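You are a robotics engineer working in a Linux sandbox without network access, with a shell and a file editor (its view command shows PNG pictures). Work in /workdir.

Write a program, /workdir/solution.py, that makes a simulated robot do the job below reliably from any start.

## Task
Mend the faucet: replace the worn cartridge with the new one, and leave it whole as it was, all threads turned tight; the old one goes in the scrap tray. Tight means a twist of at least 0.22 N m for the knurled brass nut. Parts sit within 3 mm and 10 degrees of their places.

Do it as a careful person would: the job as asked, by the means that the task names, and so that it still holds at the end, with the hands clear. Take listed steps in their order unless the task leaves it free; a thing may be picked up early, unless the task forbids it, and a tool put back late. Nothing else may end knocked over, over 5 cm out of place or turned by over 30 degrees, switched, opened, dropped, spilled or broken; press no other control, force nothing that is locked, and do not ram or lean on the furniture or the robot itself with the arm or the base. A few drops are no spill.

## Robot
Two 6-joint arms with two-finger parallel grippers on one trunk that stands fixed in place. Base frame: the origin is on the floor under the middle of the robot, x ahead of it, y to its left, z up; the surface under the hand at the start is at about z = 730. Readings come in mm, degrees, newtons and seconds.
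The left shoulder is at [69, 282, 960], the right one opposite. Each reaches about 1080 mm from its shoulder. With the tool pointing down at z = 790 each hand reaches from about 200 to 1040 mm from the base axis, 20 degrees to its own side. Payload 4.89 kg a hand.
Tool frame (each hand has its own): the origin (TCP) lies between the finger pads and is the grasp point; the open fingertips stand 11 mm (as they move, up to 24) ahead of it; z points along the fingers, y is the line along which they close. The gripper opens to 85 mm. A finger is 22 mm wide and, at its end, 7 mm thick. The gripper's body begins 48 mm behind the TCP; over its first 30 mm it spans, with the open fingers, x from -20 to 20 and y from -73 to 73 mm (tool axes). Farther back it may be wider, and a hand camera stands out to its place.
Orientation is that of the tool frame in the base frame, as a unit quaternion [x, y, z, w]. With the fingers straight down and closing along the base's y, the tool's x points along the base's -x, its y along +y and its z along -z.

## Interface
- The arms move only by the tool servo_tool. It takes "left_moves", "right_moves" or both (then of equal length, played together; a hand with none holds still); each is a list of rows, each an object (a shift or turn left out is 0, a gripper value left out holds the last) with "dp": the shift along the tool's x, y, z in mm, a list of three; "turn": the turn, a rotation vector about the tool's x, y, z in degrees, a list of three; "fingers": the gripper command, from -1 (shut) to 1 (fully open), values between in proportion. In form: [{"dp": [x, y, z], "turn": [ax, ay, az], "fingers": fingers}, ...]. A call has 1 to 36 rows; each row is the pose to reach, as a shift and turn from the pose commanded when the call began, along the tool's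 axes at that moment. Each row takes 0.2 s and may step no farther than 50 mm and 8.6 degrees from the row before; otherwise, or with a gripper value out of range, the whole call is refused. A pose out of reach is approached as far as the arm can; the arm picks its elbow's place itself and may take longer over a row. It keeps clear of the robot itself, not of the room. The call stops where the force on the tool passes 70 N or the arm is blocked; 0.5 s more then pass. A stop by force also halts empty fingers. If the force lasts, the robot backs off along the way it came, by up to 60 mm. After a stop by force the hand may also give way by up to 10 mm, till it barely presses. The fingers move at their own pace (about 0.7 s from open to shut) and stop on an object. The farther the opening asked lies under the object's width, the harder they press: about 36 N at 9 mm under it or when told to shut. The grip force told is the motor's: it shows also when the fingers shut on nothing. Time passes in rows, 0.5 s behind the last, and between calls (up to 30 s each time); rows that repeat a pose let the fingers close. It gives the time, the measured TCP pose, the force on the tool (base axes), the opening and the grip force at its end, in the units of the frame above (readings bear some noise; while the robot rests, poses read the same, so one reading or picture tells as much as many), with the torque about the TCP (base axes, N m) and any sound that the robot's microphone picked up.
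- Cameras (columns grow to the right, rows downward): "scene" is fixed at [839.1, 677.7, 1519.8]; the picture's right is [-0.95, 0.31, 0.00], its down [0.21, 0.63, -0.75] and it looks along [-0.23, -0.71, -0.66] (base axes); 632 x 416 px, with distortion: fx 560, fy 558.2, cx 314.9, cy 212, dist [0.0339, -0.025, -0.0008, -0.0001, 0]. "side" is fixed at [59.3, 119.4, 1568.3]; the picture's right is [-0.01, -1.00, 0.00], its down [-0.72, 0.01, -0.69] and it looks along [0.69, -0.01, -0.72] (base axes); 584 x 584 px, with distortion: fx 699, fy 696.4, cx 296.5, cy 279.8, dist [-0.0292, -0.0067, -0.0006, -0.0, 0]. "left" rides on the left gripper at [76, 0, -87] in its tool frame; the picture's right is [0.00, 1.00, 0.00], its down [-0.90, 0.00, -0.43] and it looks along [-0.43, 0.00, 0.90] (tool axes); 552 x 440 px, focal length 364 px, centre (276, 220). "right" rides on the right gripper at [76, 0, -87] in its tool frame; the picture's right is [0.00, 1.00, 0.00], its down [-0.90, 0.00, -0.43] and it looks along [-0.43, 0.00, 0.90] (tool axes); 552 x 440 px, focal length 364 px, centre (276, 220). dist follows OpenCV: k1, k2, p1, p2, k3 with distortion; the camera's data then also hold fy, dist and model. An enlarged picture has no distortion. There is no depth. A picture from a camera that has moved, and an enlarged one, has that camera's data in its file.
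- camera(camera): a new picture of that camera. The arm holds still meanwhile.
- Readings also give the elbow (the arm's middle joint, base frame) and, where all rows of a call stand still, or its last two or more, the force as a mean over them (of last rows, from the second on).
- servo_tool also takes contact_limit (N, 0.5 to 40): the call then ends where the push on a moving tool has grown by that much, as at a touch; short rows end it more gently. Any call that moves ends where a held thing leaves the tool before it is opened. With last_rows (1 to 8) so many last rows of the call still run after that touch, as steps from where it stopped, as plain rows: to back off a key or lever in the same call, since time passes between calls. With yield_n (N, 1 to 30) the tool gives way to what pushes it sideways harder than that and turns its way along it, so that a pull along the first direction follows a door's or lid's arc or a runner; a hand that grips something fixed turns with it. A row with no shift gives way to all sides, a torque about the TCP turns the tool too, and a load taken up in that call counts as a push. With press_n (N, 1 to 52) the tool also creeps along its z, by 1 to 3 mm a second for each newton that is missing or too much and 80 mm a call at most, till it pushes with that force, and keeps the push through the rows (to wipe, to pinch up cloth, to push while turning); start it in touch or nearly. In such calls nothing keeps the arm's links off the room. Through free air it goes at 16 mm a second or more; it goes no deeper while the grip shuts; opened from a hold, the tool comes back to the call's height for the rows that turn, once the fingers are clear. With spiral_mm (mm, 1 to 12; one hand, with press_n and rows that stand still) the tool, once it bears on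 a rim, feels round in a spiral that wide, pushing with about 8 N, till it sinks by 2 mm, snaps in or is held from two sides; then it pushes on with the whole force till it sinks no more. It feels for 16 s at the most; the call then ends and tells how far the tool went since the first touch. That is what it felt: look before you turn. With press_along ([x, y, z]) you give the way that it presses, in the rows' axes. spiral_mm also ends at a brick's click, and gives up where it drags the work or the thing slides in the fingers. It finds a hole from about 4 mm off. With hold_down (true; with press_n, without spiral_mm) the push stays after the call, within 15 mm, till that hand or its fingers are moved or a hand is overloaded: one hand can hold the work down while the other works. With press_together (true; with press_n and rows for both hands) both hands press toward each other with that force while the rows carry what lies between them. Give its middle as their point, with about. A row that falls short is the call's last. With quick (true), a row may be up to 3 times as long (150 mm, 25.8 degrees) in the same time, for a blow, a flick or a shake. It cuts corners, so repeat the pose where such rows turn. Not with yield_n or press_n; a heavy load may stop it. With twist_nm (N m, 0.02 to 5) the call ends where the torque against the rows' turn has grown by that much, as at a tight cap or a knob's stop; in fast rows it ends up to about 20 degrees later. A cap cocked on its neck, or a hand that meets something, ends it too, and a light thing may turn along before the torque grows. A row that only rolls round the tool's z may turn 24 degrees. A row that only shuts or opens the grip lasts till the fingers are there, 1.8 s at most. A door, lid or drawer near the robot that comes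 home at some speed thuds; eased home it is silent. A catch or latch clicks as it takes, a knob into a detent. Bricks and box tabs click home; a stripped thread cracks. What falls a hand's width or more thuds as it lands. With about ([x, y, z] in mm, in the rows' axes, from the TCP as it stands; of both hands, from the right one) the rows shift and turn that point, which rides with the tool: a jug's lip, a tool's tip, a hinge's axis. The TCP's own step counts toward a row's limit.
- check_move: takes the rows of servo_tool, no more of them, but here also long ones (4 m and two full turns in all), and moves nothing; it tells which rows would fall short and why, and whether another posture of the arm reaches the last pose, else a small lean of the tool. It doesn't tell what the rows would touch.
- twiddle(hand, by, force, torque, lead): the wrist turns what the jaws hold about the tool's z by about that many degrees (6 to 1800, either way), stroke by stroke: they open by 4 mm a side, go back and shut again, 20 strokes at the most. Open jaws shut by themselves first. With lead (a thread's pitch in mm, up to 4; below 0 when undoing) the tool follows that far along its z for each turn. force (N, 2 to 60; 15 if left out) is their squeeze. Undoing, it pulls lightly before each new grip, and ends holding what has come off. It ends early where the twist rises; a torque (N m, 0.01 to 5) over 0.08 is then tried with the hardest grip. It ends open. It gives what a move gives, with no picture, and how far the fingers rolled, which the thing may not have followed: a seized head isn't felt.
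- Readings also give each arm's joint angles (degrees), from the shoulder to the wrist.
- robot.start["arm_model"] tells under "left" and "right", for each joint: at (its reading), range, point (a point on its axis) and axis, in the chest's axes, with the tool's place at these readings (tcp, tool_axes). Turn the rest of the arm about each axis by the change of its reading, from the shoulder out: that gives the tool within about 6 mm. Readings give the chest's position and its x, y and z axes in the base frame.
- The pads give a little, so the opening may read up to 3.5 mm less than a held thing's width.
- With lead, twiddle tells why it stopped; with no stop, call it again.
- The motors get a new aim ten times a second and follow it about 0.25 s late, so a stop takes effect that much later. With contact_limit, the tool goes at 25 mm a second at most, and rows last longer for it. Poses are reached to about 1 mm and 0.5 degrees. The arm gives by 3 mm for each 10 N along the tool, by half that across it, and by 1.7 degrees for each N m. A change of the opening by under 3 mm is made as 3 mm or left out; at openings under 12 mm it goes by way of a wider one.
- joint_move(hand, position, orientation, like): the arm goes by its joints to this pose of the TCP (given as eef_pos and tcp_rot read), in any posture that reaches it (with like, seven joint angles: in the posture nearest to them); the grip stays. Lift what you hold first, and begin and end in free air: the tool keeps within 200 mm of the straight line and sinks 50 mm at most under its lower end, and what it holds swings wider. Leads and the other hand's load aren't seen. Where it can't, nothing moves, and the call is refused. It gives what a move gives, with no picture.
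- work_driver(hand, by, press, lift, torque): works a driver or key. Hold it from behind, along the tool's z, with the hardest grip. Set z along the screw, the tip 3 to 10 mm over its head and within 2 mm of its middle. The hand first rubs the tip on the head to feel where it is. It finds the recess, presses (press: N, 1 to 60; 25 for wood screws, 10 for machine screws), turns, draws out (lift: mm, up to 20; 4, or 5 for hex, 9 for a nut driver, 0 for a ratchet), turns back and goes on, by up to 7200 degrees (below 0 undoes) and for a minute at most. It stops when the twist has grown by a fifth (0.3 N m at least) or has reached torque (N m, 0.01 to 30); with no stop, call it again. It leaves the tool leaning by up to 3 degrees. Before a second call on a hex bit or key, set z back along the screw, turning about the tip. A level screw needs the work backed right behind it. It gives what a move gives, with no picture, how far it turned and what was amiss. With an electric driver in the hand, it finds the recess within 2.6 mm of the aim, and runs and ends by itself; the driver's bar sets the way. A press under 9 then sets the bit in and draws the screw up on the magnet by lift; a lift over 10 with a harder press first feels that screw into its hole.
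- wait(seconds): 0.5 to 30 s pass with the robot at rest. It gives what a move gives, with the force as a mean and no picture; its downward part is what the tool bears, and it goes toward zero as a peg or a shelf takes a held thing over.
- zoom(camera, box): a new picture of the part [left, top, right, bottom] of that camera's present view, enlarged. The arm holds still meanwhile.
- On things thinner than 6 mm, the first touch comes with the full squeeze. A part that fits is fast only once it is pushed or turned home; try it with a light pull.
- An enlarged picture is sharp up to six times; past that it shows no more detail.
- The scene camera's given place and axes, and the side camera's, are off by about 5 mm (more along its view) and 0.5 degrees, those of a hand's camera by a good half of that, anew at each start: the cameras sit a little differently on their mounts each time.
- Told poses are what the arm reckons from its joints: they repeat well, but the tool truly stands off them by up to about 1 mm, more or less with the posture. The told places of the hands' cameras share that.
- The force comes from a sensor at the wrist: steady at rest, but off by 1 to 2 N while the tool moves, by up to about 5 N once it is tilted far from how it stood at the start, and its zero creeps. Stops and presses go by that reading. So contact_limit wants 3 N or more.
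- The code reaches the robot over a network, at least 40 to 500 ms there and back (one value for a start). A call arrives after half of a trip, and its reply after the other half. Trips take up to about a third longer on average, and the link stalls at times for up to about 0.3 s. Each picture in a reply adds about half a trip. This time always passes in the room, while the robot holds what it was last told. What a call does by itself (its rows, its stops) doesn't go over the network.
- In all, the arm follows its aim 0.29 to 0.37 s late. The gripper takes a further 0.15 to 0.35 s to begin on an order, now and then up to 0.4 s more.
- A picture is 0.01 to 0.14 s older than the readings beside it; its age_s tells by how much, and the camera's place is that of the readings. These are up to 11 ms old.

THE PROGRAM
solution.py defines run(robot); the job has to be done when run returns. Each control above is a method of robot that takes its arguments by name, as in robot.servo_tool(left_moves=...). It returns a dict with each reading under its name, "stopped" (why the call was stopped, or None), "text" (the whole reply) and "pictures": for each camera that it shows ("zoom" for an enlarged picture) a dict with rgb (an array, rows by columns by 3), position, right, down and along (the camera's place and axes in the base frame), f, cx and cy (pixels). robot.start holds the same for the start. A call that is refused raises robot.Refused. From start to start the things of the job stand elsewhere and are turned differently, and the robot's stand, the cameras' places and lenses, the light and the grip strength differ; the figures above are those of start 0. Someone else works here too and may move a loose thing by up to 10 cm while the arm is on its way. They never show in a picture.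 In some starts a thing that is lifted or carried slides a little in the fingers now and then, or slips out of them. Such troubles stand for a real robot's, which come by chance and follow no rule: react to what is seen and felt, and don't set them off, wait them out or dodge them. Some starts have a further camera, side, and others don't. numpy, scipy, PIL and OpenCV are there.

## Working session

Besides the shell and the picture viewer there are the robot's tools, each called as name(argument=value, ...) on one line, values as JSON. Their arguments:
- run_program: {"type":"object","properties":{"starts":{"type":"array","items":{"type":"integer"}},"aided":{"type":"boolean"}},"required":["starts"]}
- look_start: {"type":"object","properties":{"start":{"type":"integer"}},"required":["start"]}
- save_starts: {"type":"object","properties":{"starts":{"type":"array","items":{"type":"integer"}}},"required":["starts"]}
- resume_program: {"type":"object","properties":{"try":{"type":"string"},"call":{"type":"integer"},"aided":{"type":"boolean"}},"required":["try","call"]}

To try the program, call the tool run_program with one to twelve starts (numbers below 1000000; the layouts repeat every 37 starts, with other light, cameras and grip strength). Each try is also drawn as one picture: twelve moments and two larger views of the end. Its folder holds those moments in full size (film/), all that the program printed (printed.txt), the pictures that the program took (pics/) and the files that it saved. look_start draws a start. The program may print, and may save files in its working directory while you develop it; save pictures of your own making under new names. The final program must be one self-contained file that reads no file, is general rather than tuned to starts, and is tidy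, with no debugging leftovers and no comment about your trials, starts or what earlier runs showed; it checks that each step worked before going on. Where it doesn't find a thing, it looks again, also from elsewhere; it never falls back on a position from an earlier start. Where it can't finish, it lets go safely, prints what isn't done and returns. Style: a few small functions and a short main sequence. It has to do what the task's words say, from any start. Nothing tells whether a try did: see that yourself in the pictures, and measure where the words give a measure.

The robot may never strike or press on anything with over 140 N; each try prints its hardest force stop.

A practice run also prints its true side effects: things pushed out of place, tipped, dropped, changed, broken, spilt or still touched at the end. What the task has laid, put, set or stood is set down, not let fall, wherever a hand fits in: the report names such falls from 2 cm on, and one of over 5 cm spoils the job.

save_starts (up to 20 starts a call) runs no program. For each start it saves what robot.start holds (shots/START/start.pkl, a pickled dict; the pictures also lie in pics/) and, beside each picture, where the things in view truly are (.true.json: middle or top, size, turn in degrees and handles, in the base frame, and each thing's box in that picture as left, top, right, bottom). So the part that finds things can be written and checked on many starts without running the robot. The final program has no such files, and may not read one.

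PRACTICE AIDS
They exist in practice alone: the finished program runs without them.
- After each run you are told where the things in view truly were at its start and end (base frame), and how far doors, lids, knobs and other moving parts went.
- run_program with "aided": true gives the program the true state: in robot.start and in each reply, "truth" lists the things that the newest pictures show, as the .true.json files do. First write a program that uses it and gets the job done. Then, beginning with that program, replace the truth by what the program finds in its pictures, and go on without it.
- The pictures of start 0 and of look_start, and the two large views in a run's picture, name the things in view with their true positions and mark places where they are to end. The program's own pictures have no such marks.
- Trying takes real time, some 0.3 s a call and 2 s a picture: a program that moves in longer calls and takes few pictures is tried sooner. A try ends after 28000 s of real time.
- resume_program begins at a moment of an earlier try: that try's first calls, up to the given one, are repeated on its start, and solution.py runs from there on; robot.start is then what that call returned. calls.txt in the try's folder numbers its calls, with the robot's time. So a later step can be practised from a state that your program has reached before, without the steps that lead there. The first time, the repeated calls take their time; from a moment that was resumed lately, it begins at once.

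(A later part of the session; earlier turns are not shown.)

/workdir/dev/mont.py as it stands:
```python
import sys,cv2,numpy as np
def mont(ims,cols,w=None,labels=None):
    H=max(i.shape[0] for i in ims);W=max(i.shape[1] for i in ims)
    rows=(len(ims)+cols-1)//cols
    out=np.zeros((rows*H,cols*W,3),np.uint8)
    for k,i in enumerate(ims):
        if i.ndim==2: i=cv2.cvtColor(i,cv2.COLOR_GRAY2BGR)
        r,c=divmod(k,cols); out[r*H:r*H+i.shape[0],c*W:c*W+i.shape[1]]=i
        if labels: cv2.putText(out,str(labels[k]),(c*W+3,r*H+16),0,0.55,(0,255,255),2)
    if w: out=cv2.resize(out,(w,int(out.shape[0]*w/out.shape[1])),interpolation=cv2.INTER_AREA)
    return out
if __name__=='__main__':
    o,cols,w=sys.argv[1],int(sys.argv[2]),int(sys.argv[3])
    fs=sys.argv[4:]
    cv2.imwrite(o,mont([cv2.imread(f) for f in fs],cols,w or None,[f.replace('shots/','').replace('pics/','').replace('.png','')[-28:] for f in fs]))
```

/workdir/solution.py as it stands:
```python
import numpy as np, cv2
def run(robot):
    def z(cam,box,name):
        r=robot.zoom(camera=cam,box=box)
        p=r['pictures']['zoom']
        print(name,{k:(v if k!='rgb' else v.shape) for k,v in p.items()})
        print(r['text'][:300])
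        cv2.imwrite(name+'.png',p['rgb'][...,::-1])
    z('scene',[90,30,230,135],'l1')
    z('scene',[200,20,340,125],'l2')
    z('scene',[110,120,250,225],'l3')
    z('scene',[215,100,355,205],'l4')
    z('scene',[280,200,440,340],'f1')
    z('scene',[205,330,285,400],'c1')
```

View /workdir/dev/m1.png

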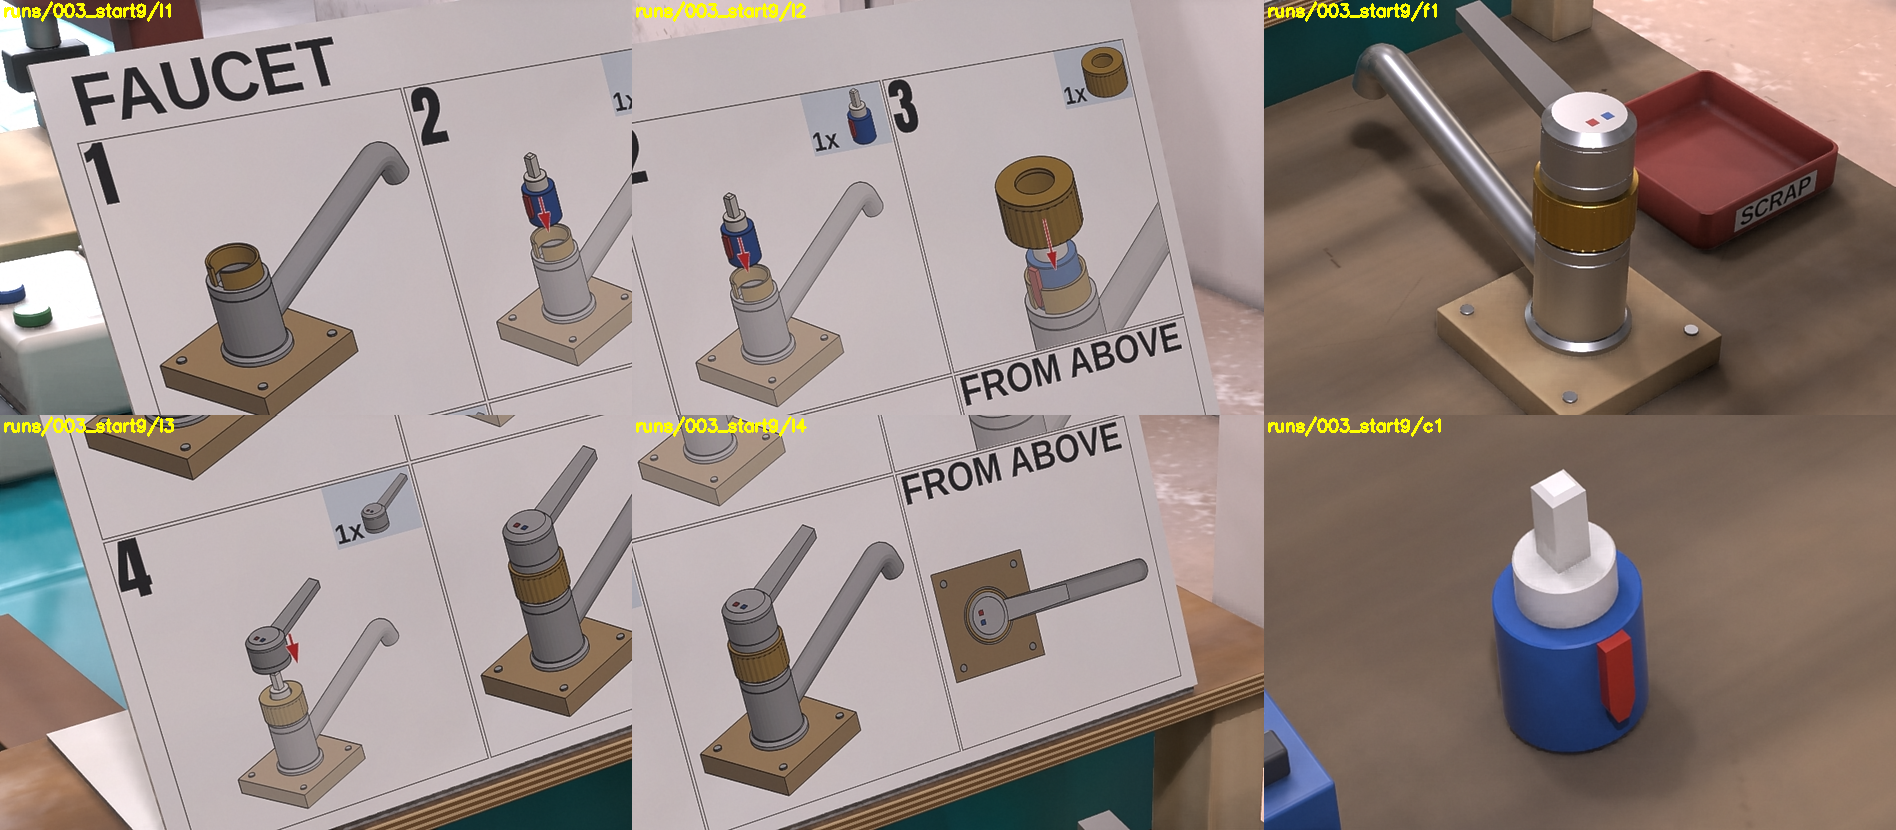

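```bash
cd /workdir; cat > dev/lib0.py <<'E'
import numpy as np, cv2, time
from scipy.spatial.transform import Rotation as Rot
def down(yaw):
    """tool pointing down, tool x (camera side) toward yaw degrees"""
    c,s=np.cos(np.radians(yaw)),np.sin(np.radians(yaw))
    return np.array([[c,s,0],[s,-c,0],[0,0,-1.]])
class Arm:
    def __init__(s,robot,side):
        s.robot,s.side,s.r=robot,side,robot.start
    def g(s,k): return np.array(s.r[s.side+'_'+k])
    @property
    def p(s): return s.g('eef_pos')
    @property
    def R(s): return Rot.from_quat(s.g('tcp_rot')).as_matrix()
    @property
    def yaw(s): return np.degrees(np.arctan2(s.R[1,0],s.R[0,0]))
    def show(s,tag=''):
        r=s.r
        print(f"{tag:12s} t={r['time']:.1f} p={s.p} yaw={s.yaw:.1f} z={s.R[:,2].round(3)} F={s.g('ft_force')} T={s.g('torque')} gap={s.g('finger_gap')} gf={s.g('grasp_force')} q7={s.g('joint angles')[6]} stop={r['stopped']} pics={list(r.get('pictures',{}))}")
        extra=[l for l in r['text'].split('\n') if not l.startswith(('time','left_','right_','chest'))]
        if extra: print('      >>',extra)
    def rows(s,rows,tag='',**kw):
        s.r=s.robot.servo_tool(**{s.side+'_moves':rows},**kw); s.show(tag); return s.r
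    def move(s,p=None,R=None,step=30,turn=8,fingers=None,tag='move',hold=0,**kw):
        p0,R0=s.p,s.R
        p=p0 if p is None else np.array(p,float); R=R0 if R is None else R
        d=R0.T@(p-p0); w=np.degrees(Rot.from_matrix(R0.T@R).as_rotvec())
        n=int(max(1,np.ceil(np.linalg.norm(d)/step),np.ceil(np.linalg.norm(w)/turn)))
        n=min(n,36-hold)
        rows=[{'dp':(d*k/n).tolist(),'turn':(w*k/n).tolist()} for k in list(range(1,n+1))+[n]*hold]
        if fingers is not None:
            for r in rows: r['fingers']=fingers
        return s.rows(rows,tag,**kw)
    def grip(s,f,**kw): return s.rows([{'fingers':f}],'grip',**kw)
    def shot(s,name,box=None,cam=None):
        cam=cam or s.side
        r=s.robot.camera(camera=cam) if box is None else s.robot.zoom(camera=cam,box=box)
        p=list(r['pictures'].values())[0]
        cv2.imwrite(name+'.png',p['rgb'][...,::-1]); return r
    def twiddle(s,**kw):
        s.r=s.robot.twiddle(hand=s.side,**kw); s.show('twiddle'); return s.r
    def wait(s,t=0.5):
        s.r=s.robot.wait(seconds=t); s.show('wait'); return s.r
def truth(r,name):
    for t in r.get('truth',[]):
        if t['name']==name and 'centre' in t: return t
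E
cat > dev/e1.py <<'E'
def run(robot):
    a=Arm(robot,'left'); b=Arm(robot,'right')
    print(robot.start['truth'])
    n=truth(robot.start,'knurled brass nut'); c=np.array(n['centre']); yaw=n['yaw']
    b.move([400,-400,1100])
    a.move([c[0],c[1],1000],down(yaw-90),step=45)
    a.move([c[0],c[1],930],down(yaw-90))
    a.move([c[0],c[1],930],down(yaw-90))
    r=a.shot('a0'); print(r['text'],r.keys()); print(r['truth'])
    a.shot('a0z',[186,130,366,274])
    a.move([c[0],c[1],868],down(yaw-90),step=15,contact_limit=10)
    a.shot('a1')
    a.grip(-1)
    a.wait()
    a.shot('a2')
    for k in range(12):
        a.rows([{'dp':[0,0,-2]}]*2,'pull')
    a.rows([{'dp':[0,0,-15]},{'dp':[0,0,-30]},{'dp':[0,0,-45]}],'lift')
    r=a.shot('a3');print(r['truth'])
    a.shot('s3',[230,200,350,360],'scene')
    a.shot('s4',[240,230,380,400],'side')
E
cat dev/lib0.py dev/e1.py > solution.py
```

```text
(no output)
```

run_program(starts=[0], aided=true)

```text
start 0: the program ran to its end; ended at 32 s after 27 calls; force stops 0; side effects: faucet handle is still touched; picture: runs/004_start0/film.png
truly, at the start (base frame, mm): new cartridge middle [605.0, 197.0, 765.0], turned -121.0 degrees; knurled brass nut middle [686.0, 106.0, 831.0], turned -135.0 degrees; faucet handle middle [713.0, 79.0, 874.0], turned -135.0 degrees; scrap tray top [540.0, 12.0, 734.0], turned -135.0 degrees; scrap tray middle [540.0, 12.0, 745.0], turned -135.0 degrees; faucet leaflet middle [915.0, -123.0, 987.0], turned -135.0 degrees; blue breaker middle [810.0, 414.0, 764.0], turned -133.0 degrees; white breaker middle [850.0, 454.0, 764.0], turned -136.0 degrees; blue breaker middle [887.0, 336.0, 764.0], turned -135.0 degrees
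truly, at the end (base frame, mm): new cartridge middle [605.0, 197.0, 765.0], turned -121.0 degrees; knurled brass nut middle [686.0, 106.0, 831.0], turned -135.0 degrees; faucet handle middle [713.0, 78.0, 942.0], turned -135.0 degrees; worn cartridge middle [685.0, 107.0, 841.0], turned -135.0 degrees; scrap tray top [540.0, 12.0, 734.0], turned -135.0 degrees; scrap tray middle [540.0, 12.0, 745.0], turned -135.0 degrees; faucet leaflet middle [915.0, -123.0, 987.0], turned -135.0 degrees; blue breaker middle [887.0, 336.0, 764.0], turned -135.0 degrees; red breaker middle [965.0, 258.0, 764.0], turned -137.0 degrees; blue breaker middle [810.0, 414.0, 764.0], turned -133.0 degrees; red breaker middle [928.0, 376.0, 764.0], turned -135.0 degrees; blue breaker middle [1001.0, 293.0, 764.0], turned -134.0 degrees; white breaker middle [850.0, 454.0, 764.0], turned -136.0 degrees
 yaw=135.0 z=[ 0.004  0.    -1.   ] F=[-0.1 -0.3 -1.4] T=[ 0.06  0.   -0.01] gap=47.9 gf=34.8 q7=-29.3 stop=None pics=[]
      >> ["left joints allow a turn about the tool's z of: [140.0, -200.0]"]
pull         t=29.8 p=[685.8 104.3 891.9] yaw=135.0 z=[ 0.004  0.    -1.   ] F=[ 0.5  0.3 -1.1] T=[-0.02  0.07 -0.01] gap=47.9 gf=35.1 q7=-29.3 stop=None pics=[]
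      >> ["left joints allow a turn about the tool's z of: [140.0, -200.0]"]
lift         t=31.1 p=[686.3 104.5 936.2] yaw=135.0 z=[ 0.004  0.    -1.   ] F=[ 0.3  0.3 -1.8] T=[-0.03  0.05 -0.02] gap=47.9 gf=35.1 q7=-29.3 stop=None pics=[]
      >> ["left joints allow a turn about the tool's z of: [140.0, -200.0]"]
[{'name': 'new cartridge', 'centre': [605.0, 197.0, 765.0], 'size': [35.0, 38.0, 70.0], 'yaw': -121.0, 'tilt': 0, 'foot_top_z': [730.0, 800.0]}, {'name': 'knurled brass nut', 'centre': [686.0, 106.0, 831.0], 'size': [54.0, 54.0, 28.0], 'yaw': -135.0, 'tilt': 0, 'foot_top_z': [817.0, 845.0]}, {'name': 'faucet handle', 'centre': [713.0, 78.0, 942.0], 'size': [48.0, 124.0, 55.0], 'yaw': -135.0, 'tilt': 0, 'foot_top_z': [914.0, 970.0]}, {'name': 'worn cartridge', 'centre': [685.0, 107.0, 841.0], 'size': [35.0, 38.0, 70.0], 'yaw': -135.0, 'tilt': 0, 'foot_top_z': [806.0, 876.0]}, {'name': 'scrap tray', 'top': [540.0, 12.0, 734.0], 'size': [114.0, 114.0], 'yaw': -135.0}, {'name': 'scrap tray', 'centre': [540.0, 12.0, 745.0], 'size': [120.0, 120.0, 30.0], 'yaw': -135.0, 'tilt': 0, 'foot_top_z': [730.0, 760.0]}, {'name': 'faucet leaflet', 'centre': [915.0, -123.0, 987.0], 'size': [420.0, 155.0, 283.0], 'yaw': -135.0, 'tilt': 0, 'foot_top_z': [845.0, 1128.0]}, {'name': 'blue breaker', 'centre': [887.0, 336.0, 764.0], 'size': [25.0, 76.0, 69.0], 'yaw': -135.0, 'tilt': 0, 'foot_top_z': [730.0, 799.0]}, {'name': 'red breaker', 'centre': [965.0, 258.0, 764.0], 'size': [25.0, 76.0, 69.0], 'yaw': -137.0, 'tilt': 0, 'foot_top_z': [730.0, 799.0]}, {'name': 'blue breaker', 'centre': [810.0, 414.0, 764.0], 'size': [25.0, 76.0, 69.0], 'yaw': -133.0, 'tilt': 0, 'foot_top_z': [730.0, 799.0]}, {'name': 'red breaker', 'centre': [928.0, 376.0, 764.0], 'size': [25.0, 76.0, 69.0], 'yaw':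 -135.0, 'tilt': 0, 'foot_top_z': [730.0, 799.0]}, {'name': 'blue breaker', 'centre': [1001.0, 293.0, 764.0], 'size': [25.0, 76.0, 69.0], 'yaw': -134.0, 'tilt': 0, 'foot_top_z': [730.0, 799.0]}, {'name': 'white breaker', 'centre': [850.0, 454.0, 764.0], 'size': [25.0, 76.0, 69.0], 'yaw': -136.0, 'tilt': 0, 'foot_top_z': [730.0, 799.0]}]
```

```bash
cd /workdir; grep -v "joints allow" runs/004_start0/printed.txt | cut -c1-200; python3 dev/mont.py dev/m1.png 4 2000 runs/004_start0/{a0,a0z,a1,a2,a3,s3,s4}.png
```

```text
[{'name': 'new cartridge', 'centre': [605.0, 197.0, 765.0], 'size': [35.0, 38.0, 70.0], 'yaw': -121.0, 'tilt': 0, 'foot_top_z': [730.0, 800.0]}, {'name': 'knurled brass nut', 'centre': [686.0, 106.0, 
move         t=3.1 p=[ 399.6 -400.1 1100.8] yaw=180.0 z=[ 0.     0.004 -1.   ] F=[-0.2  0.2  0. ] T=[-0.04 -0.02  0.01] gap=85.1 gf=0.1 q7=-20.0 stop=None pics=[]
move         t=5.9 p=[ 686.3  107.1 1000.1] yaw=135.1 z=[-0.003  0.003 -1.   ] F=[-0.2 -0.6  0.2] T=[ 0.08 -0.03  0.  ] gap=85.1 gf=0.0 q7=-29.3 stop=None pics=[]
move         t=7.2 p=[685.7 105.3 930.1] yaw=135.1 z=[ 0.002 -0.001 -1.   ] F=[-0.2  0.2  0.1] T=[-0.03 -0.04  0.01] gap=85.1 gf=0.1 q7=-29.2 stop=None pics=[]
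move         t=8.1 p=[685.9 106.5 930.4] yaw=135.1 z=[ 0.002 -0.001 -1.   ] F=[-0.2 -0.8  0.2] T=[ 0.12 -0.03  0.01] gap=85.1 gf=0.1 q7=-29.3 stop=None pics=[]
taken dict_keys(['stopped', 'text', 'taken', 'truth', 'pictures'])
[{'name': 'new cartridge', 'centre': [605.0, 197.0, 765.0], 'size': [35.0, 38.0, 70.0], 'yaw': -121.0, 'tilt': 0, 'foot_top_z': [730.0, 800.0]}, {'name': 'knurled brass nut', 'centre': [686.0, 106.0, 
move         t=11.6 p=[686.3 105.7 868.2] yaw=135.1 z=[ 0.002 -0.001 -1.   ] F=[-0.1 -0.6  0.6] T=[ 0.09 -0.02  0.  ] gap=85.1 gf=0.2 q7=-29.2 stop=None pics=[]
grip         t=14.3 p=[686.5 106.  868.3] yaw=135.0 z=[ 0.004  0.    -1.   ] F=[0.7 3.2 0.5] T=[-0.05 -0.05  0.  ] gap=47.9 gf=34.8 q7=-29.4 stop=None pics=[]
wait         t=15.4 p=[686.5 105.9 868.3] yaw=135.0 z=[ 0.004  0.    -1.   ] F=[0.8 3.  0.8] T=[-0.03 -0.05  0.  ] gap=47.9 gf=35.1 q7=-29.4 stop=None pics=[]
pull         t=16.6 p=[686.5 105.9 868.3] yaw=135.0 z=[ 0.004  0.    -1.   ] F=[ 1.2  3.  -1.2] T=[-0.07 -0.09  0.  ] gap=47.9 gf=35.1 q7=-29.4 stop=None pics=[]
pull         t=17.7 p=[686.5 105.9 868.3] yaw=135.0 z=[ 0.004  0.    -1.   ] F=[ 2.3  2.8 -5.6] T=[-0.08 -0.11  0.01] gap=47.9 gf=34.8 q7=-29.4 stop=None pics=[]
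pull         t=18.9 p=[686.5 105.9 868.3] yaw=135.0 z=[ 0.004  0.    -1.   ] F=[ 3.2  1.8 -9.8] T=[-0.03 -0.15  0.  ] gap=47.9 gf=34.6 q7=-29.4 stop=None pics=[]
pull         t=20.0 p=[686.2 105.3 875.3] yaw=135.0 z=[ 0.004  0.    -1.   ] F=[ 0.  -0.4 -1.5] T=[ 0.11  0.   -0.01] gap=47.9 gf=34.8 q7=-29.3 stop=None pics=[]
pull         t=21.1 p=[686.1 104.9 877.6] yaw=135.0 z=[ 0.004  0.    -1.   ] F=[-0.4 -0.5 -1.6] T=[ 0.08 -0.03  0.  ] gap=47.9 gf=34.8 q7=-29.3 stop=None pics=[]
pull         t=22.2 p=[686.2 105.2 879.3] yaw=135.0 z=[ 0.004  0.    -1.   ] F=[-0.2 -0.3 -1.6] T=[ 0.05 -0.02  0.  ] gap=47.9 gf=34.6 q7=-29.3 stop=None pics=[]
pull         t=23.3 p=[686.2 105.1 881.8] yaw=135.0 z=[ 0.004  0.    -1.   ] F=[ 0.5 -0.3 -1.6] T=[0.05 0.07 0.  ] gap=47.9 gf=35.0 q7=-29.3 stop=None pics=[]
pull         t=24.5 p=[686.5 105.3 883.2] yaw=135.0 z=[ 0.004  0.    -1.   ] F=[-0.4 -1.  -1.5] T=[ 0.15 -0.05 -0.01] gap=47.9 gf=35.3 q7=-29.3 stop=None pics=[]
pull         t=25.6 p=[686.4 105.2 885.7] yaw=135.0 z=[ 0.004  0.    -1.   ] F=[-0.1 -0.4 -1.1] T=[ 0.06  0.   -0.01] gap=47.9 gf=35.2 q7=-29.3 stop=None pics=[]
pull         t=27.6 p=[686.2 104.5 887.6] yaw=135.0 z=[ 0.004  0.    -1.   ] F=[ 0.3 -0.7 -1.9] T=[ 0.12  0.06 -0.01] gap=47.9 gf=34.6 q7=-29.3 stop=None pics=[]
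pull         t=28.7 p=[686.1 104.3 889.1] yaw=135.0 z=[ 0.004  0.    -1.   ] F=[-0.1 -0.3 -1.4] T=[ 0.06  0.   -0.01] gap=47.9 gf=34.8 q7=-29.3 stop=None pics=[]
pull         t=29.8 p=[685.8 104.3 891.9] yaw=135.0 z=[ 0.004  0.    -1.   ] F=[ 0.5  0.3 -1.1] T=[-0.02  0.07 -0.01] gap=47.9 gf=35.1 q7=-29.3 stop=None pics=[]
lift         t=31.1 p=[686.3 104.5 936.2] yaw=135.0 z=[ 0.004  0.    -1.   ] F=[ 0.3  0.3 -1.8] T=[-0.03  0.05 -0.02] gap=47.9 gf=35.1 q7=-29.3 stop=None pics=[]
[{'name': 'new cartridge', 'centre': [605.0, 197.0, 765.0], 'size': [35.0, 38.0, 70.0], 'yaw': -121.0, 'tilt': 0, 'foot_top_z': [730.0, 800.0]}, {'name': 'knurled brass nut', 'centre': [686.0, 106.0, 
```

View /workdir/dev/m1.png

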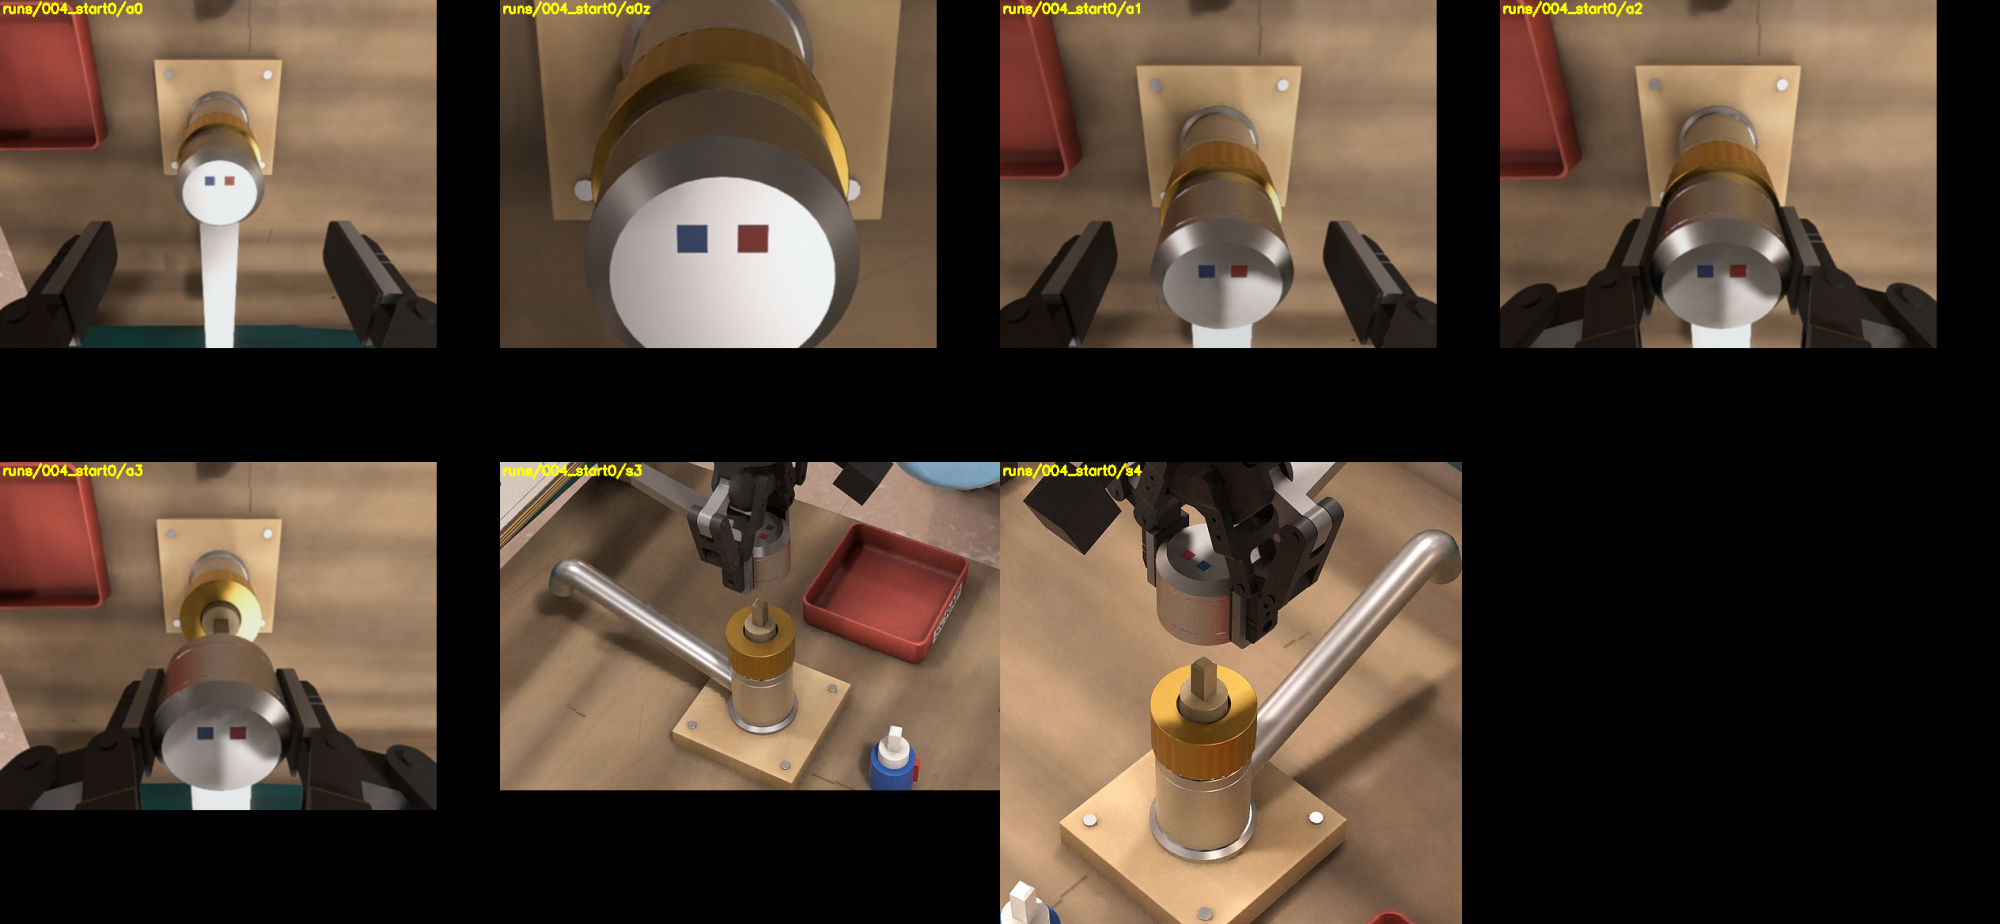

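```bash
cd /workdir; sed -i "s/if not l.startswith(('time','left_','right_','chest'))/if not l.startswith(('time','left_','right_','chest','left joints','right joints'))/; s/ pics={list(r.get('pictures',{}))}//" dev/lib0.py; cat > dev/e2.py <<'E'
def run(robot):
    a=Arm(robot,'left'); b=Arm(robot,'right')
    n=truth(robot.start,'knurled brass nut'); c=np.array(n['centre']); yaw=n['yaw']
    b.move([400,-400,1100])
    a.move([c[0],c[1],1000],down(yaw-90),step=45)
    # repeatability of shifts
    for k in range(4): a.rows([{'dp':[0,0,0]}],'still')
    for k in range(3):
        a.rows([{'dp':[0,0,20]}],'d20'); a.rows([{'dp':[0,0,-20]}],'u20')
    for k in range(4): a.rows([{'dp':[0.3,0,0]}],'x.3')
    for k in range(3):
        a.rows([{'dp':[0,0,20]}]*3,'d20x3'); a.rows([{'dp':[0,0,-20]}]*3,'u20x3')
    a.move([c[0],c[1],930],down(yaw-90))
    a.move([c[0],c[1],868],down(yaw-90),step=15)
    a.grip(-1)
    a.rows([{'dp':[0,0,-2*k]} for k in range(1,10)]+[{'dp':[0,0,-18-10*k]} for k in range(1,5)],'pull')
    P=np.array([780,170])
    a.move([P[0],P[1],925],down(yaw-90))
    a.move([P[0],P[1],765],down(yaw-90))
    a.move([P[0],P[1],745],down(yaw-90),step=2,contact_limit=4)
    a.wait()
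    a.grip(1)
    a.move(a.p+[0,0,70])
    r=a.shot('a0'); print(truth(r,'faucet handle'))
    a.move([P[0],P[1],930])
    a.move([c[0],c[1],930],down(yaw-90))
    a.shot('a1')
    a.move([c[0],c[1],840],down(yaw-90),step=15)
    a.shot('a2')
    t=time.time()
    a.twiddle(by=-1500,force=40,lead=-2)
    print(time.time()-t)
    r=a.shot('a3'); print(truth(r,'knurled brass nut'))
    a.shot('s4',[240,230,380,400],'side')
E
cat dev/lib0.py dev/e2.py > solution.py
```

```text
(no output)
```

run_program(starts=[0], aided=true)

```text
start 0: the program ran to its end; ended at 122 s after 41 calls; force stops 0; side effects: none; picture: runs/005_start0/film.png
truly, at the start (base frame, mm): new cartridge middle [605.0, 197.0, 765.0], turned -121.0 degrees; knurled brass nut middle [686.0, 106.0, 831.0], turned -135.0 degrees; faucet handle middle [713.0, 79.0, 874.0], turned -135.0 degrees; scrap tray top [540.0, 12.0, 734.0], turned -135.0 degrees; scrap tray middle [540.0, 12.0, 745.0], turned -135.0 degrees; faucet leaflet middle [915.0, -123.0, 987.0], turned -135.0 degrees; blue breaker middle [810.0, 414.0, 764.0], turned -133.0 degrees; white breaker middle [850.0, 454.0, 764.0], turned -136.0 degrees; blue breaker middle [887.0, 336.0, 764.0], turned -135.0 degrees
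truly, at the end (base frame, mm): new cartridge middle [605.0, 197.0, 765.0], turned -121.0 degrees; knurled brass nut middle [686.0, 106.0, 835.0], turned 45.0 degrees; faucet handle middle [806.0, 143.0, 758.0], turned -135.0 degrees; worn cartridge middle [685.0, 107.0, 841.0], turned -135.0 degrees; scrap tray top [540.0, 12.0, 734.0], turned -135.0 degrees; scrap tray middle [540.0, 12.0, 745.0], turned -135.0 degrees; blue breaker middle [887.0, 336.0, 764.0], turned -135.0 degrees; faucet leaflet middle [915.0, -123.0, 987.0], turned -135.0 degrees; red breaker middle [965.0, 258.0, 764.0], turned -137.0 degrees; blue breaker middle [810.0, 414.0, 764.0], turned -133.0 degrees; red breaker middle [928.0, 376.0, 764.0], turned -135.0 degrees; blue breaker middle [1001.0, 293.0, 764.0], turned -134.0 degrees; white breaker middle [850.0, 454.0, 764.0], turned -136.0 degrees; white breaker middle [969.0, 417.0, 764.0], turned -133.0 degrees; wide green breaker middle [1043.0, 336.0, 764.0], turned -136.0 degrees; red breaker middle [891.0, 495.0, 764.0], turned -137.0 degrees
 yaw=134.8 z=[-0.005 -0.002 -1.   ] F=[1.1 2.  0.6] T=[ 0.07  0.04 -0.03] gap=47.9 gf=34.9 q7=-29.7 stop=None
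pull         t=34.5 p=[685.8 105.2 926.3] yaw=134.8 z=[-0.003 -0.001 -1.   ] F=[ 0.2 -0.7 -1.5] T=[ 0.1   0.04 -0.01] gap=47.9 gf=34.3 q7=-29.6 stop=None
      >> ['heard: pop']
move         t=36.0 p=[780.5 170.4 924.3] yaw=134.8 z=[-0.005 -0.002 -1.   ] F=[-0.2 -0.4 -1.1] T=[ 0.06 -0.03  0.  ] gap=47.9 gf=34.8 q7=-36.3 stop=None
move         t=37.9 p=[780.5 170.6 765.5] yaw=135.3 z=[-0.003 -0.001 -1.   ] F=[-0.3 -0.4 -1.2] T=[ 0.07 -0.04  0.  ] gap=47.9 gf=35.0 q7=-35.8 stop=None
move         t=40.5 p=[780.  169.6 752.2] yaw=135.0 z=[ 0.003  0.003 -1.   ] F=[ 0.8  0.1 -0.6] T=[0.01 0.06 0.02] gap=47.9 gf=35.1 q7=-36.0 stop=stopped in row 10 (left hand): the force on the tool changed by as much as was asked; the commanded pose now lies on the row's line, as far along as the tool got
      >> ["stopped in row 10 (left hand): the force on the tool changed by as much as was asked; the commanded pose now lies on the row's line, as far along as the tool got"]
wait         t=41.6 p=[780.  169.6 752.2] yaw=135.0 z=[ 0.003  0.003 -1.   ] F=[ 0.8  0.2 -0.5] T=[0.01 0.11 0.01] gap=47.9 gf=35.1 q7=-36.0 stop=None
grip         t=43.1 p=[780.  169.6 752.2] yaw=135.0 z=[ 0.003  0.003 -1.   ] F=[ 0.5 -0.1 -0.3] T=[0.01 0.07 0.01] gap=85.1 gf=0.2 q7=-36.0 stop=None
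move         t=44.4 p=[779.9 169.8 821.9] yaw=135.0 z=[ 0.003  0.003 -1.   ] F=[-0.4 -0.3 -0.7] T=[ 0.04 -0.06 -0.01] gap=85.1 gf=0.2 q7=-36.0 stop=None
{'name': 'faucet handle', 'centre': [806.0, 143.0, 758.0], 'size': [48.0, 124.0, 55.0], 'yaw': -135.0, 'tilt': 0, 'foot_top_z': [730.0, 785.0]}
move         t=46.0 p=[780.1 169.8 929.8] yaw=135.0 z=[ 0.003  0.003 -1.   ] F=[-0.1 -0.2 -0.6] T=[ 0.03 -0.02 -0.01] gap=85.1 gf=0.0 q7=-36.0 stop=None
move         t=47.5 p=[685.9 106.6 930.3] yaw=135.0 z=[ 0.006  0.004 -1.   ] F=[ 0.  -0.1  0.1] T=[ 0.    0.   -0.01] gap=85.1 gf=0.0 q7=-29.4 stop=None
move         t=50.1 p=[685.1 105.  840.3] yaw=135.0 z=[-0.008 -0.003 -1.   ] F=[ 0.1 -0.5  0.7] T=[0.06 0.01 0.01] gap=85.1 gf=0.1 q7=-29.5 stop=None
twiddle      t=121.4 p=[685.7 106.6 845.7] yaw=-45.3 z=[ 0.01   0.002 -1.   ] F=[-0.6 -0.9  0.1] T=[ 0.13 -0.09  0.  ] gap=67.5 gf=0.0 q7=150.4 stop=None
      >> ['fingers rolled: -900.0', 'strokes: 6']
79.43371939659119
{'name': 'knurled brass nut', 'centre': [686.0, 106.0, 835.0], 'size': [54.0, 54.0, 28.0], 'yaw': 45.0, 'tilt': 0, 'foot_top_z': [821.0, 849.0]}
```

```bash
cd /workdir; head -26 runs/005_start0/printed.txt | cut -c1-90; python3 dev/mont.py dev/m1.png 3 1650 runs/005_start0/{a0,a1,a2,a3,s4}.png
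```

```text
move         t=3.1 p=[ 399.4 -399.5 1100. ] yaw=180.0 z=[ 0.     0.004 -1.   ] F=[0.  0.2 
move         t=5.0 p=[ 686.2  105.8 1000.4] yaw=135.1 z=[ 0.002  0.004 -1.   ] F=[-0.6  0.
still        t=5.9 p=[ 686.2  106.  1000.4] yaw=135.3 z=[ 0.001  0.002 -1.   ] F=[-0.3 -0.
still        t=6.8 p=[ 686.2  106.  1000.4] yaw=135.3 z=[ 0.001  0.002 -1.   ] F=[-0.5 -0.
still        t=7.7 p=[ 686.2  106.  1000.4] yaw=135.3 z=[ 0.001  0.002 -1.   ] F=[-0.3  0.
still        t=8.7 p=[ 686.2  106.  1000.4] yaw=135.3 z=[ 0.001  0.002 -1.   ] F=[-0.6  0.
d20          t=9.6 p=[686.1 105.7 980.4] yaw=135.3 z=[ 0.001  0.002 -1.   ] F=[-0.2 -0.2  
u20          t=10.5 p=[ 686.   105.8 1000.4] yaw=135.3 z=[ 0.001  0.002 -1.   ] F=[ 0.2 -0
d20          t=11.6 p=[686.4 105.9 980.3] yaw=135.3 z=[ 0.001  0.002 -1.   ] F=[-0.1 -0.5 
u20          t=12.4 p=[ 686.3  105.7 1000.3] yaw=135.3 z=[ 0.003  0.003 -1.   ] F=[ 0.   0
d20          t=13.4 p=[686.3 105.7 980.3] yaw=135.3 z=[ 0.001  0.002 -1.   ] F=[ 0.8 -1.  
u20          t=14.3 p=[ 686.3  105.7 1000.3] yaw=135.3 z=[ 0.001  0.002 -1.   ] F=[ 0.4 -0
x.3          t=15.2 p=[ 686.2  105.7 1000.4] yaw=135.3 z=[ 0.001  0.002 -1.   ] F=[ 0.2 -0
x.3          t=16.1 p=[ 686.2  105.7 1000.3] yaw=135.3 z=[ 0.001  0.002 -1.   ] F=[ 0.3 -0
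x.3          t=17.0 p=[ 685.2  106.1 1000.3] yaw=135.3 z=[ 0.001  0.002 -1.   ] F=[-0.1 -0
x.3          t=17.9 p=[ 685.5  107.  1000.1] yaw=135.3 z=[ 0.001  0.002 -1.   ] F=[-0.4 -0
d20x3        t=19.2 p=[685.6 107.  980.2] yaw=135.3 z=[ 0.001  0.002 -1.   ] F=[-0.1  0.3 
u20x3        t=20.5 p=[ 685.3  107.1 1000.3] yaw=135.3 z=[ 0.001  0.002 -1.   ] F=[-0.6 -0
d20x3        t=21.8 p=[685.4 107.  980.5] yaw=135.3 z=[ 0.001  0.002 -1.   ] F=[ 0.2 -0.3 
u20x3        t=23.2 p=[ 685.3  107.1 1000.5] yaw=135.3 z=[ 0.001  0.002 -1.   ] F=[ 0.6 -0
d20x3        t=24.5 p=[685.5 106.8 979.9] yaw=135.3 z=[ 0.001  0.002 -1.   ] F=[-0.3 -1.1 
u20x3        t=25.8 p=[ 685.4  107.  1000.2] yaw=135.3 z=[ 0.001  0.002 -1.   ] F=[-0.8 -0
move         t=27.1 p=[685.4 106.1 929.6] yaw=134.8 z=[ 0.004  0.    -1.   ] F=[ 0.4 -0.9 
move         t=28.8 p=[686.1 105.6 867.8] yaw=134.8 z=[-0.006 -0.004 -1.   ] F=[ 0.1 -0.3 
grip         t=31.2 p=[686.5 106.1 868.1] yaw=134.8 z=[-0.005 -0.002 -1.   ] F=[1.1 2.  0.
pull         t=34.5 p=[685.8 105.2 926.3] yaw=134.8 z=[-0.003 -0.001 -1.   ] F=[ 0.2 -0.7 
```

View /workdir/dev/m1.png

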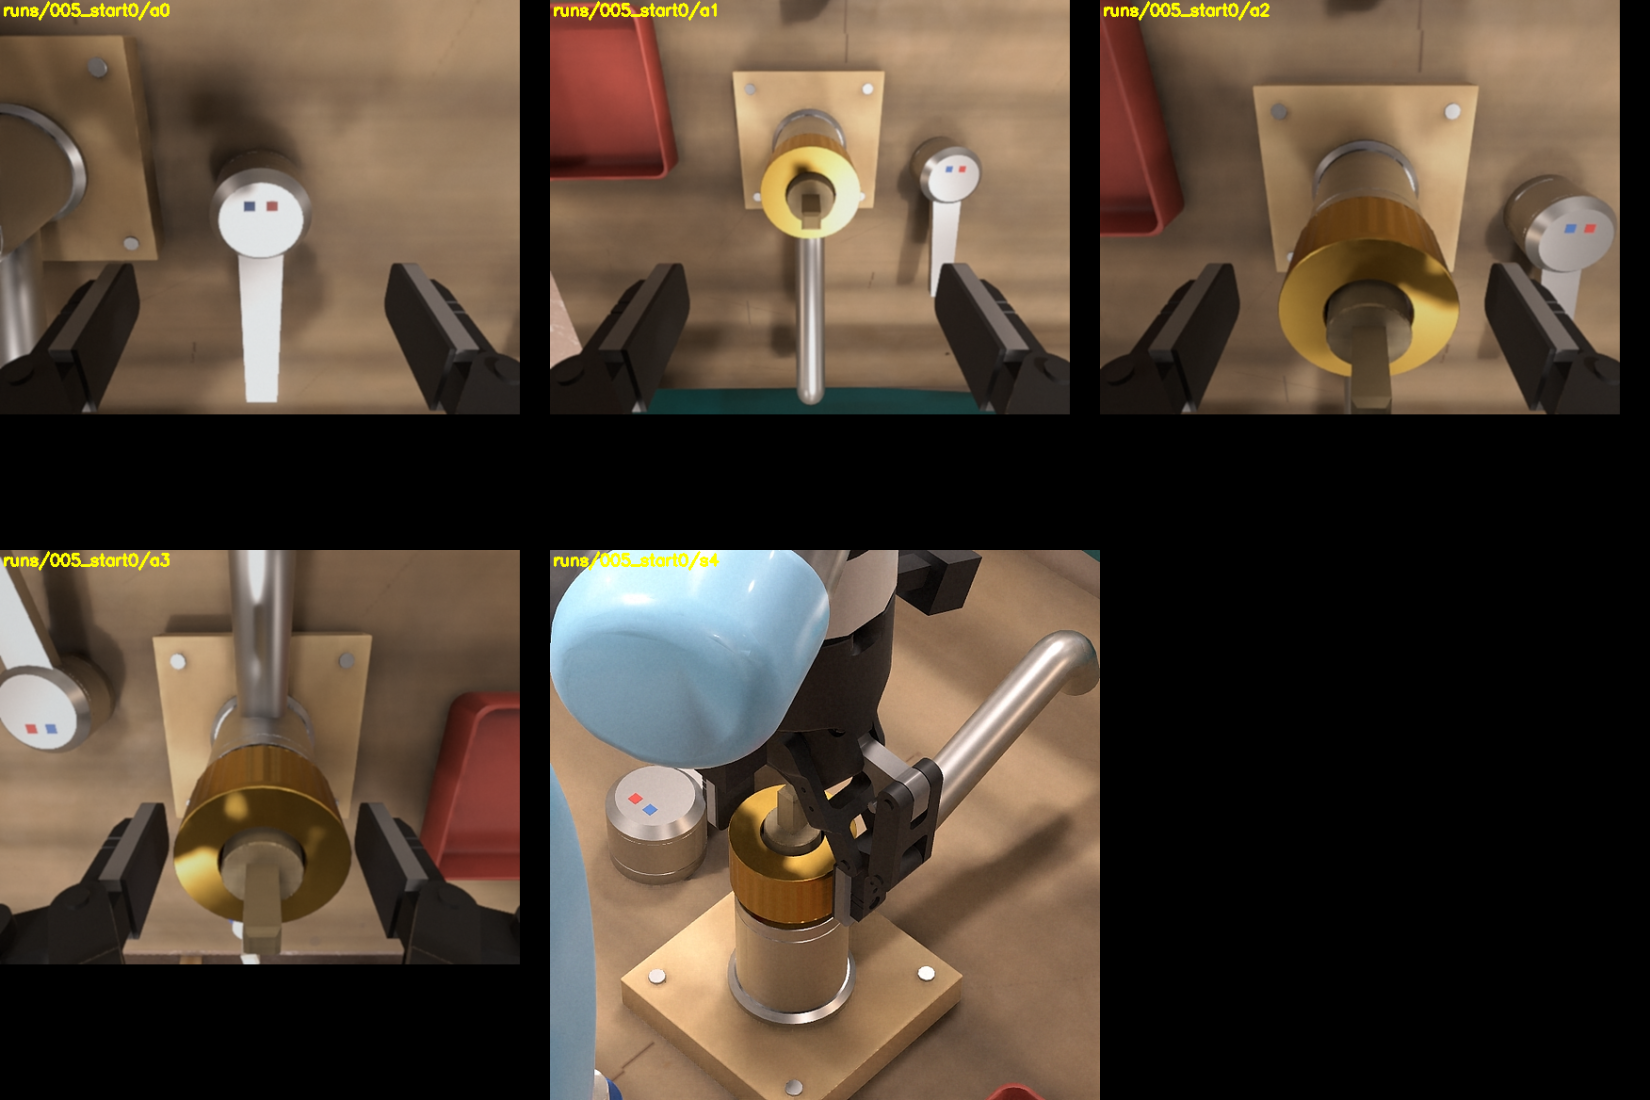

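```bash
cd /workdir; tail -6 runs/005_start0/calls.txt; cat > dev/e3.py <<'E'
def run(robot):
    a=Arm(robot,'left'); 
    a.wait()
    c=np.array([686,106]); yaw=-135
    a.twiddle(by=-1500,force=40,lead=-1.5)
    r=a.shot('a0'); print(truth(r,'knurled brass nut'))
    if a.g('grasp_force')<5:
        a.twiddle(by=-1500,force=40,lead=-1.5)
        r=a.shot('a0'); print(truth(r,'knurled brass nut'))
    a.grip(-1)
    a.rows([{'dp':[0,0,-3*k]} for k in range(1,22)],'pull',contact_limit=15)
    r=a.shot('a1'); print(truth(r,'knurled brass nut'))
    a.shot('s4',[240,230,380,400],'side')
    a.shot('s3',[230,200,350,360],'scene')
    a.move(R=down(135))
    P=np.array([690,250])
    a.move([P[0],P[1],925],down(yaw-90))
    a.move([P[0],P[1],765],down(yaw-90))
    a.move([P[0],P[1],745],down(yaw-90),step=2,contact_limit=4)
    a.wait()
    a.grip(1)
    a.move(a.p+[0,0,70])
    r=a.shot('a2'); print(truth(r,'knurled brass nut'))
    a.move([P[0],P[1],930])
    a.move([c[0],c[1],930],down(yaw-90))
    a.shot('a3')
    a.shot('a3z',[186,130,366,274])
    a.shot('s5',[260,280,340,360],'side')
    a.move([c[0],c[1],880],down(yaw-90),fingers=0)
    a.shot('a4')
E
cat dev/lib0.py dev/e3.py > solution.py
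```

```text
36 47.6 s camera
37 50.1 s servo_tool
38 50.2 s camera
39 121.4 s twiddle
40 121.5 s camera
41 121.6 s zoom
```

resume_program(try="005_start0", call=39, aided=true)

```text
start 0: the program ran to its end; ended at 287 s after 25 calls; force stops 0; side effects: none; picture: runs/006_start0/film.png
truly, at the start (base frame, mm): new cartridge middle [605.0, 197.0, 765.0], turned -121.0 degrees; knurled brass nut middle [686.0, 106.0, 831.0], turned -135.0 degrees; faucet handle middle [713.0, 79.0, 874.0], turned -135.0 degrees; scrap tray top [540.0, 12.0, 734.0], turned -135.0 degrees; scrap tray middle [540.0, 12.0, 745.0], turned -135.0 degrees; faucet leaflet middle [915.0, -123.0, 987.0], turned -135.0 degrees; blue breaker middle [810.0, 414.0, 764.0], turned -133.0 degrees; white breaker middle [850.0, 454.0, 764.0], turned -136.0 degrees; blue breaker middle [887.0, 336.0, 764.0], turned -135.0 degrees
truly, at the end (base frame, mm): new cartridge middle [605.0, 197.0, 765.0], turned -121.0 degrees; knurled brass nut middle [689.0, 249.0, 744.0], turned -18.0 degrees; faucet handle middle [806.0, 143.0, 758.0], turned -135.0 degrees; worn cartridge middle [685.0, 107.0, 841.0], turned -135.0 degrees; scrap tray top [540.0, 12.0, 734.0], turned -135.0 degrees; scrap tray middle [540.0, 12.0, 745.0], turned -135.0 degrees; faucet leaflet middle [915.0, -123.0, 987.0], turned -135.0 degrees; blue breaker middle [887.0, 336.0, 764.0], turned -135.0 degrees; red breaker middle [965.0, 258.0, 764.0], turned -137.0 degrees; blue breaker middle [810.0, 414.0, 764.0], turned -133.0 degrees; red breaker middle [928.0, 376.0, 764.0], turned -135.0 degrees; blue breaker middle [1001.0, 293.0, 764.0], turned -134.0 degrees; white breaker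 middle [850.0, 454.0, 764.0], turned -136.0 degrees; white breaker middle [969.0, 417.0, 764.0], turned -133.0 degrees; wide green breaker middle [1043.0, 336.0, 764.0], turned -136.0 degrees
.0, 'tilt': 0, 'foot_top_z': [822.0, 850.0]}
grip         t=264.7 p=[685.5 106.7 851.2] yaw=-148.4 z=[ 0.018  0.011 -1.   ] F=[ 0.3 -0.5 -0.1] T=[0.06 0.05 0.01] gap=54.0 gf=35.7 q7=47.4 stop=None
pull         t=269.6 p=[684.6 106.4 913.8] yaw=-148.4 z=[ 0.018  0.011 -1.   ] F=[ 0.1  0.2 -1.7] T=[-0.02  0.01  0.  ] gap=54.0 gf=35.7 q7=47.5 stop=None
{'name': 'knurled brass nut', 'centre': [685.0, 106.0, 899.0], 'size': [54.0, 54.0, 28.0], 'yaw': 59.0, 'tilt': 0, 'foot_top_z': [884.0, 913.0]}
move         t=272.7 p=[684.9 106.3 914.2] yaw=135.2 z=[ 0.002  0.006 -1.   ] F=[-0.3 -0.5 -1.5] T=[ 0.09 -0.06  0.01] gap=54.0 gf=35.8 q7=-29.1 stop=None
move         t=274.4 p=[689.9 250.  923.9] yaw=134.8 z=[ 0.001 -0.003 -1.   ] F=[ 0.4 -0.5 -1.7] T=[0.07 0.06 0.01] gap=54.0 gf=36.3 q7=-42.0 stop=None
move         t=276.3 p=[689.7 250.1 765.5] yaw=134.8 z=[ 0.001 -0.003 -1.   ] F=[ 0.2 -0.2 -1.5] T=[0.03 0.03 0.01] gap=54.0 gf=35.0 q7=-42.0 stop=None
move         t=277.9 p=[689.5 249.7 759.8] yaw=134.8 z=[-0.003 -0.003 -1.   ] F=[ 0.   0.  -0.5] T=[ 0.01 -0.01  0.01] gap=54.0 gf=35.9 q7=-42.0 stop=stopped in row 5 (left hand): the force on the tool changed by as much as was asked; the commanded pose now lies on the row's line, as far along as the tool got
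      >> ["stopped in row 5 (left hand): the force on the tool changed by as much as was asked; the commanded pose now lies on the row's line, as far along as the tool got"]
wait         t=279.0 p=[689.5 249.7 759.7] yaw=134.8 z=[ 0.001 -0.003 -1.   ] F=[-0.1  0.1 -0.2] T=[-0.01 -0.01  0.02] gap=54.0 gf=35.4 q7=-42.0 stop=None
grip         t=280.5 p=[689.5 249.7 759.7] yaw=135.3 z=[ 0.001 -0.003 -1.   ] F=[ 0.  -0.5  0.9] T=[0.09 0.   0.02] gap=85.1 gf=0.1 q7=-41.5 stop=None
move         t=281.8 p=[689.9 249.5 830.1] yaw=135.3 z=[ 0.001 -0.003 -1.   ] F=[ 0.1 -1.3 -0.6] T=[0.2  0.01 0.01] gap=85.1 gf=0.1 q7=-41.5 stop=None
{'name': 'knurled brass nut', 'centre': [689.0, 249.0, 744.0], 'size': [54.0, 54.0, 28.0], 'yaw': -18.0, 'tilt': 0, 'foot_top_z': [730.0, 758.0]}
move         t=283.5 p=[690.6 250.  929.8] yaw=135.3 z=[-0.004 -0.    -1.   ] F=[ 0.1 -0.3  0.1] T=[0.05 0.01 0.01] gap=85.1 gf=0.0 q7=-41.5 stop=None
move         t=285.2 p=[685.4 105.3 929.5] yaw=134.8 z=[-0.006  0.    -1.   ] F=[0.1 0.3 0. ] T=[-0.04  0.01  0.01] gap=85.1 gf=0.1 q7=-29.5 stop=None
move         t=287.3 p=[685.9 106.3 880.3] yaw=134.8 z=[ 0.003 -0.003 -1.   ] F=[-0.3  0.1 -0.2] T=[ 0.   -0.04  0.01] gap=42.3 gf=0.0 q7=-29.7 stop=None
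```

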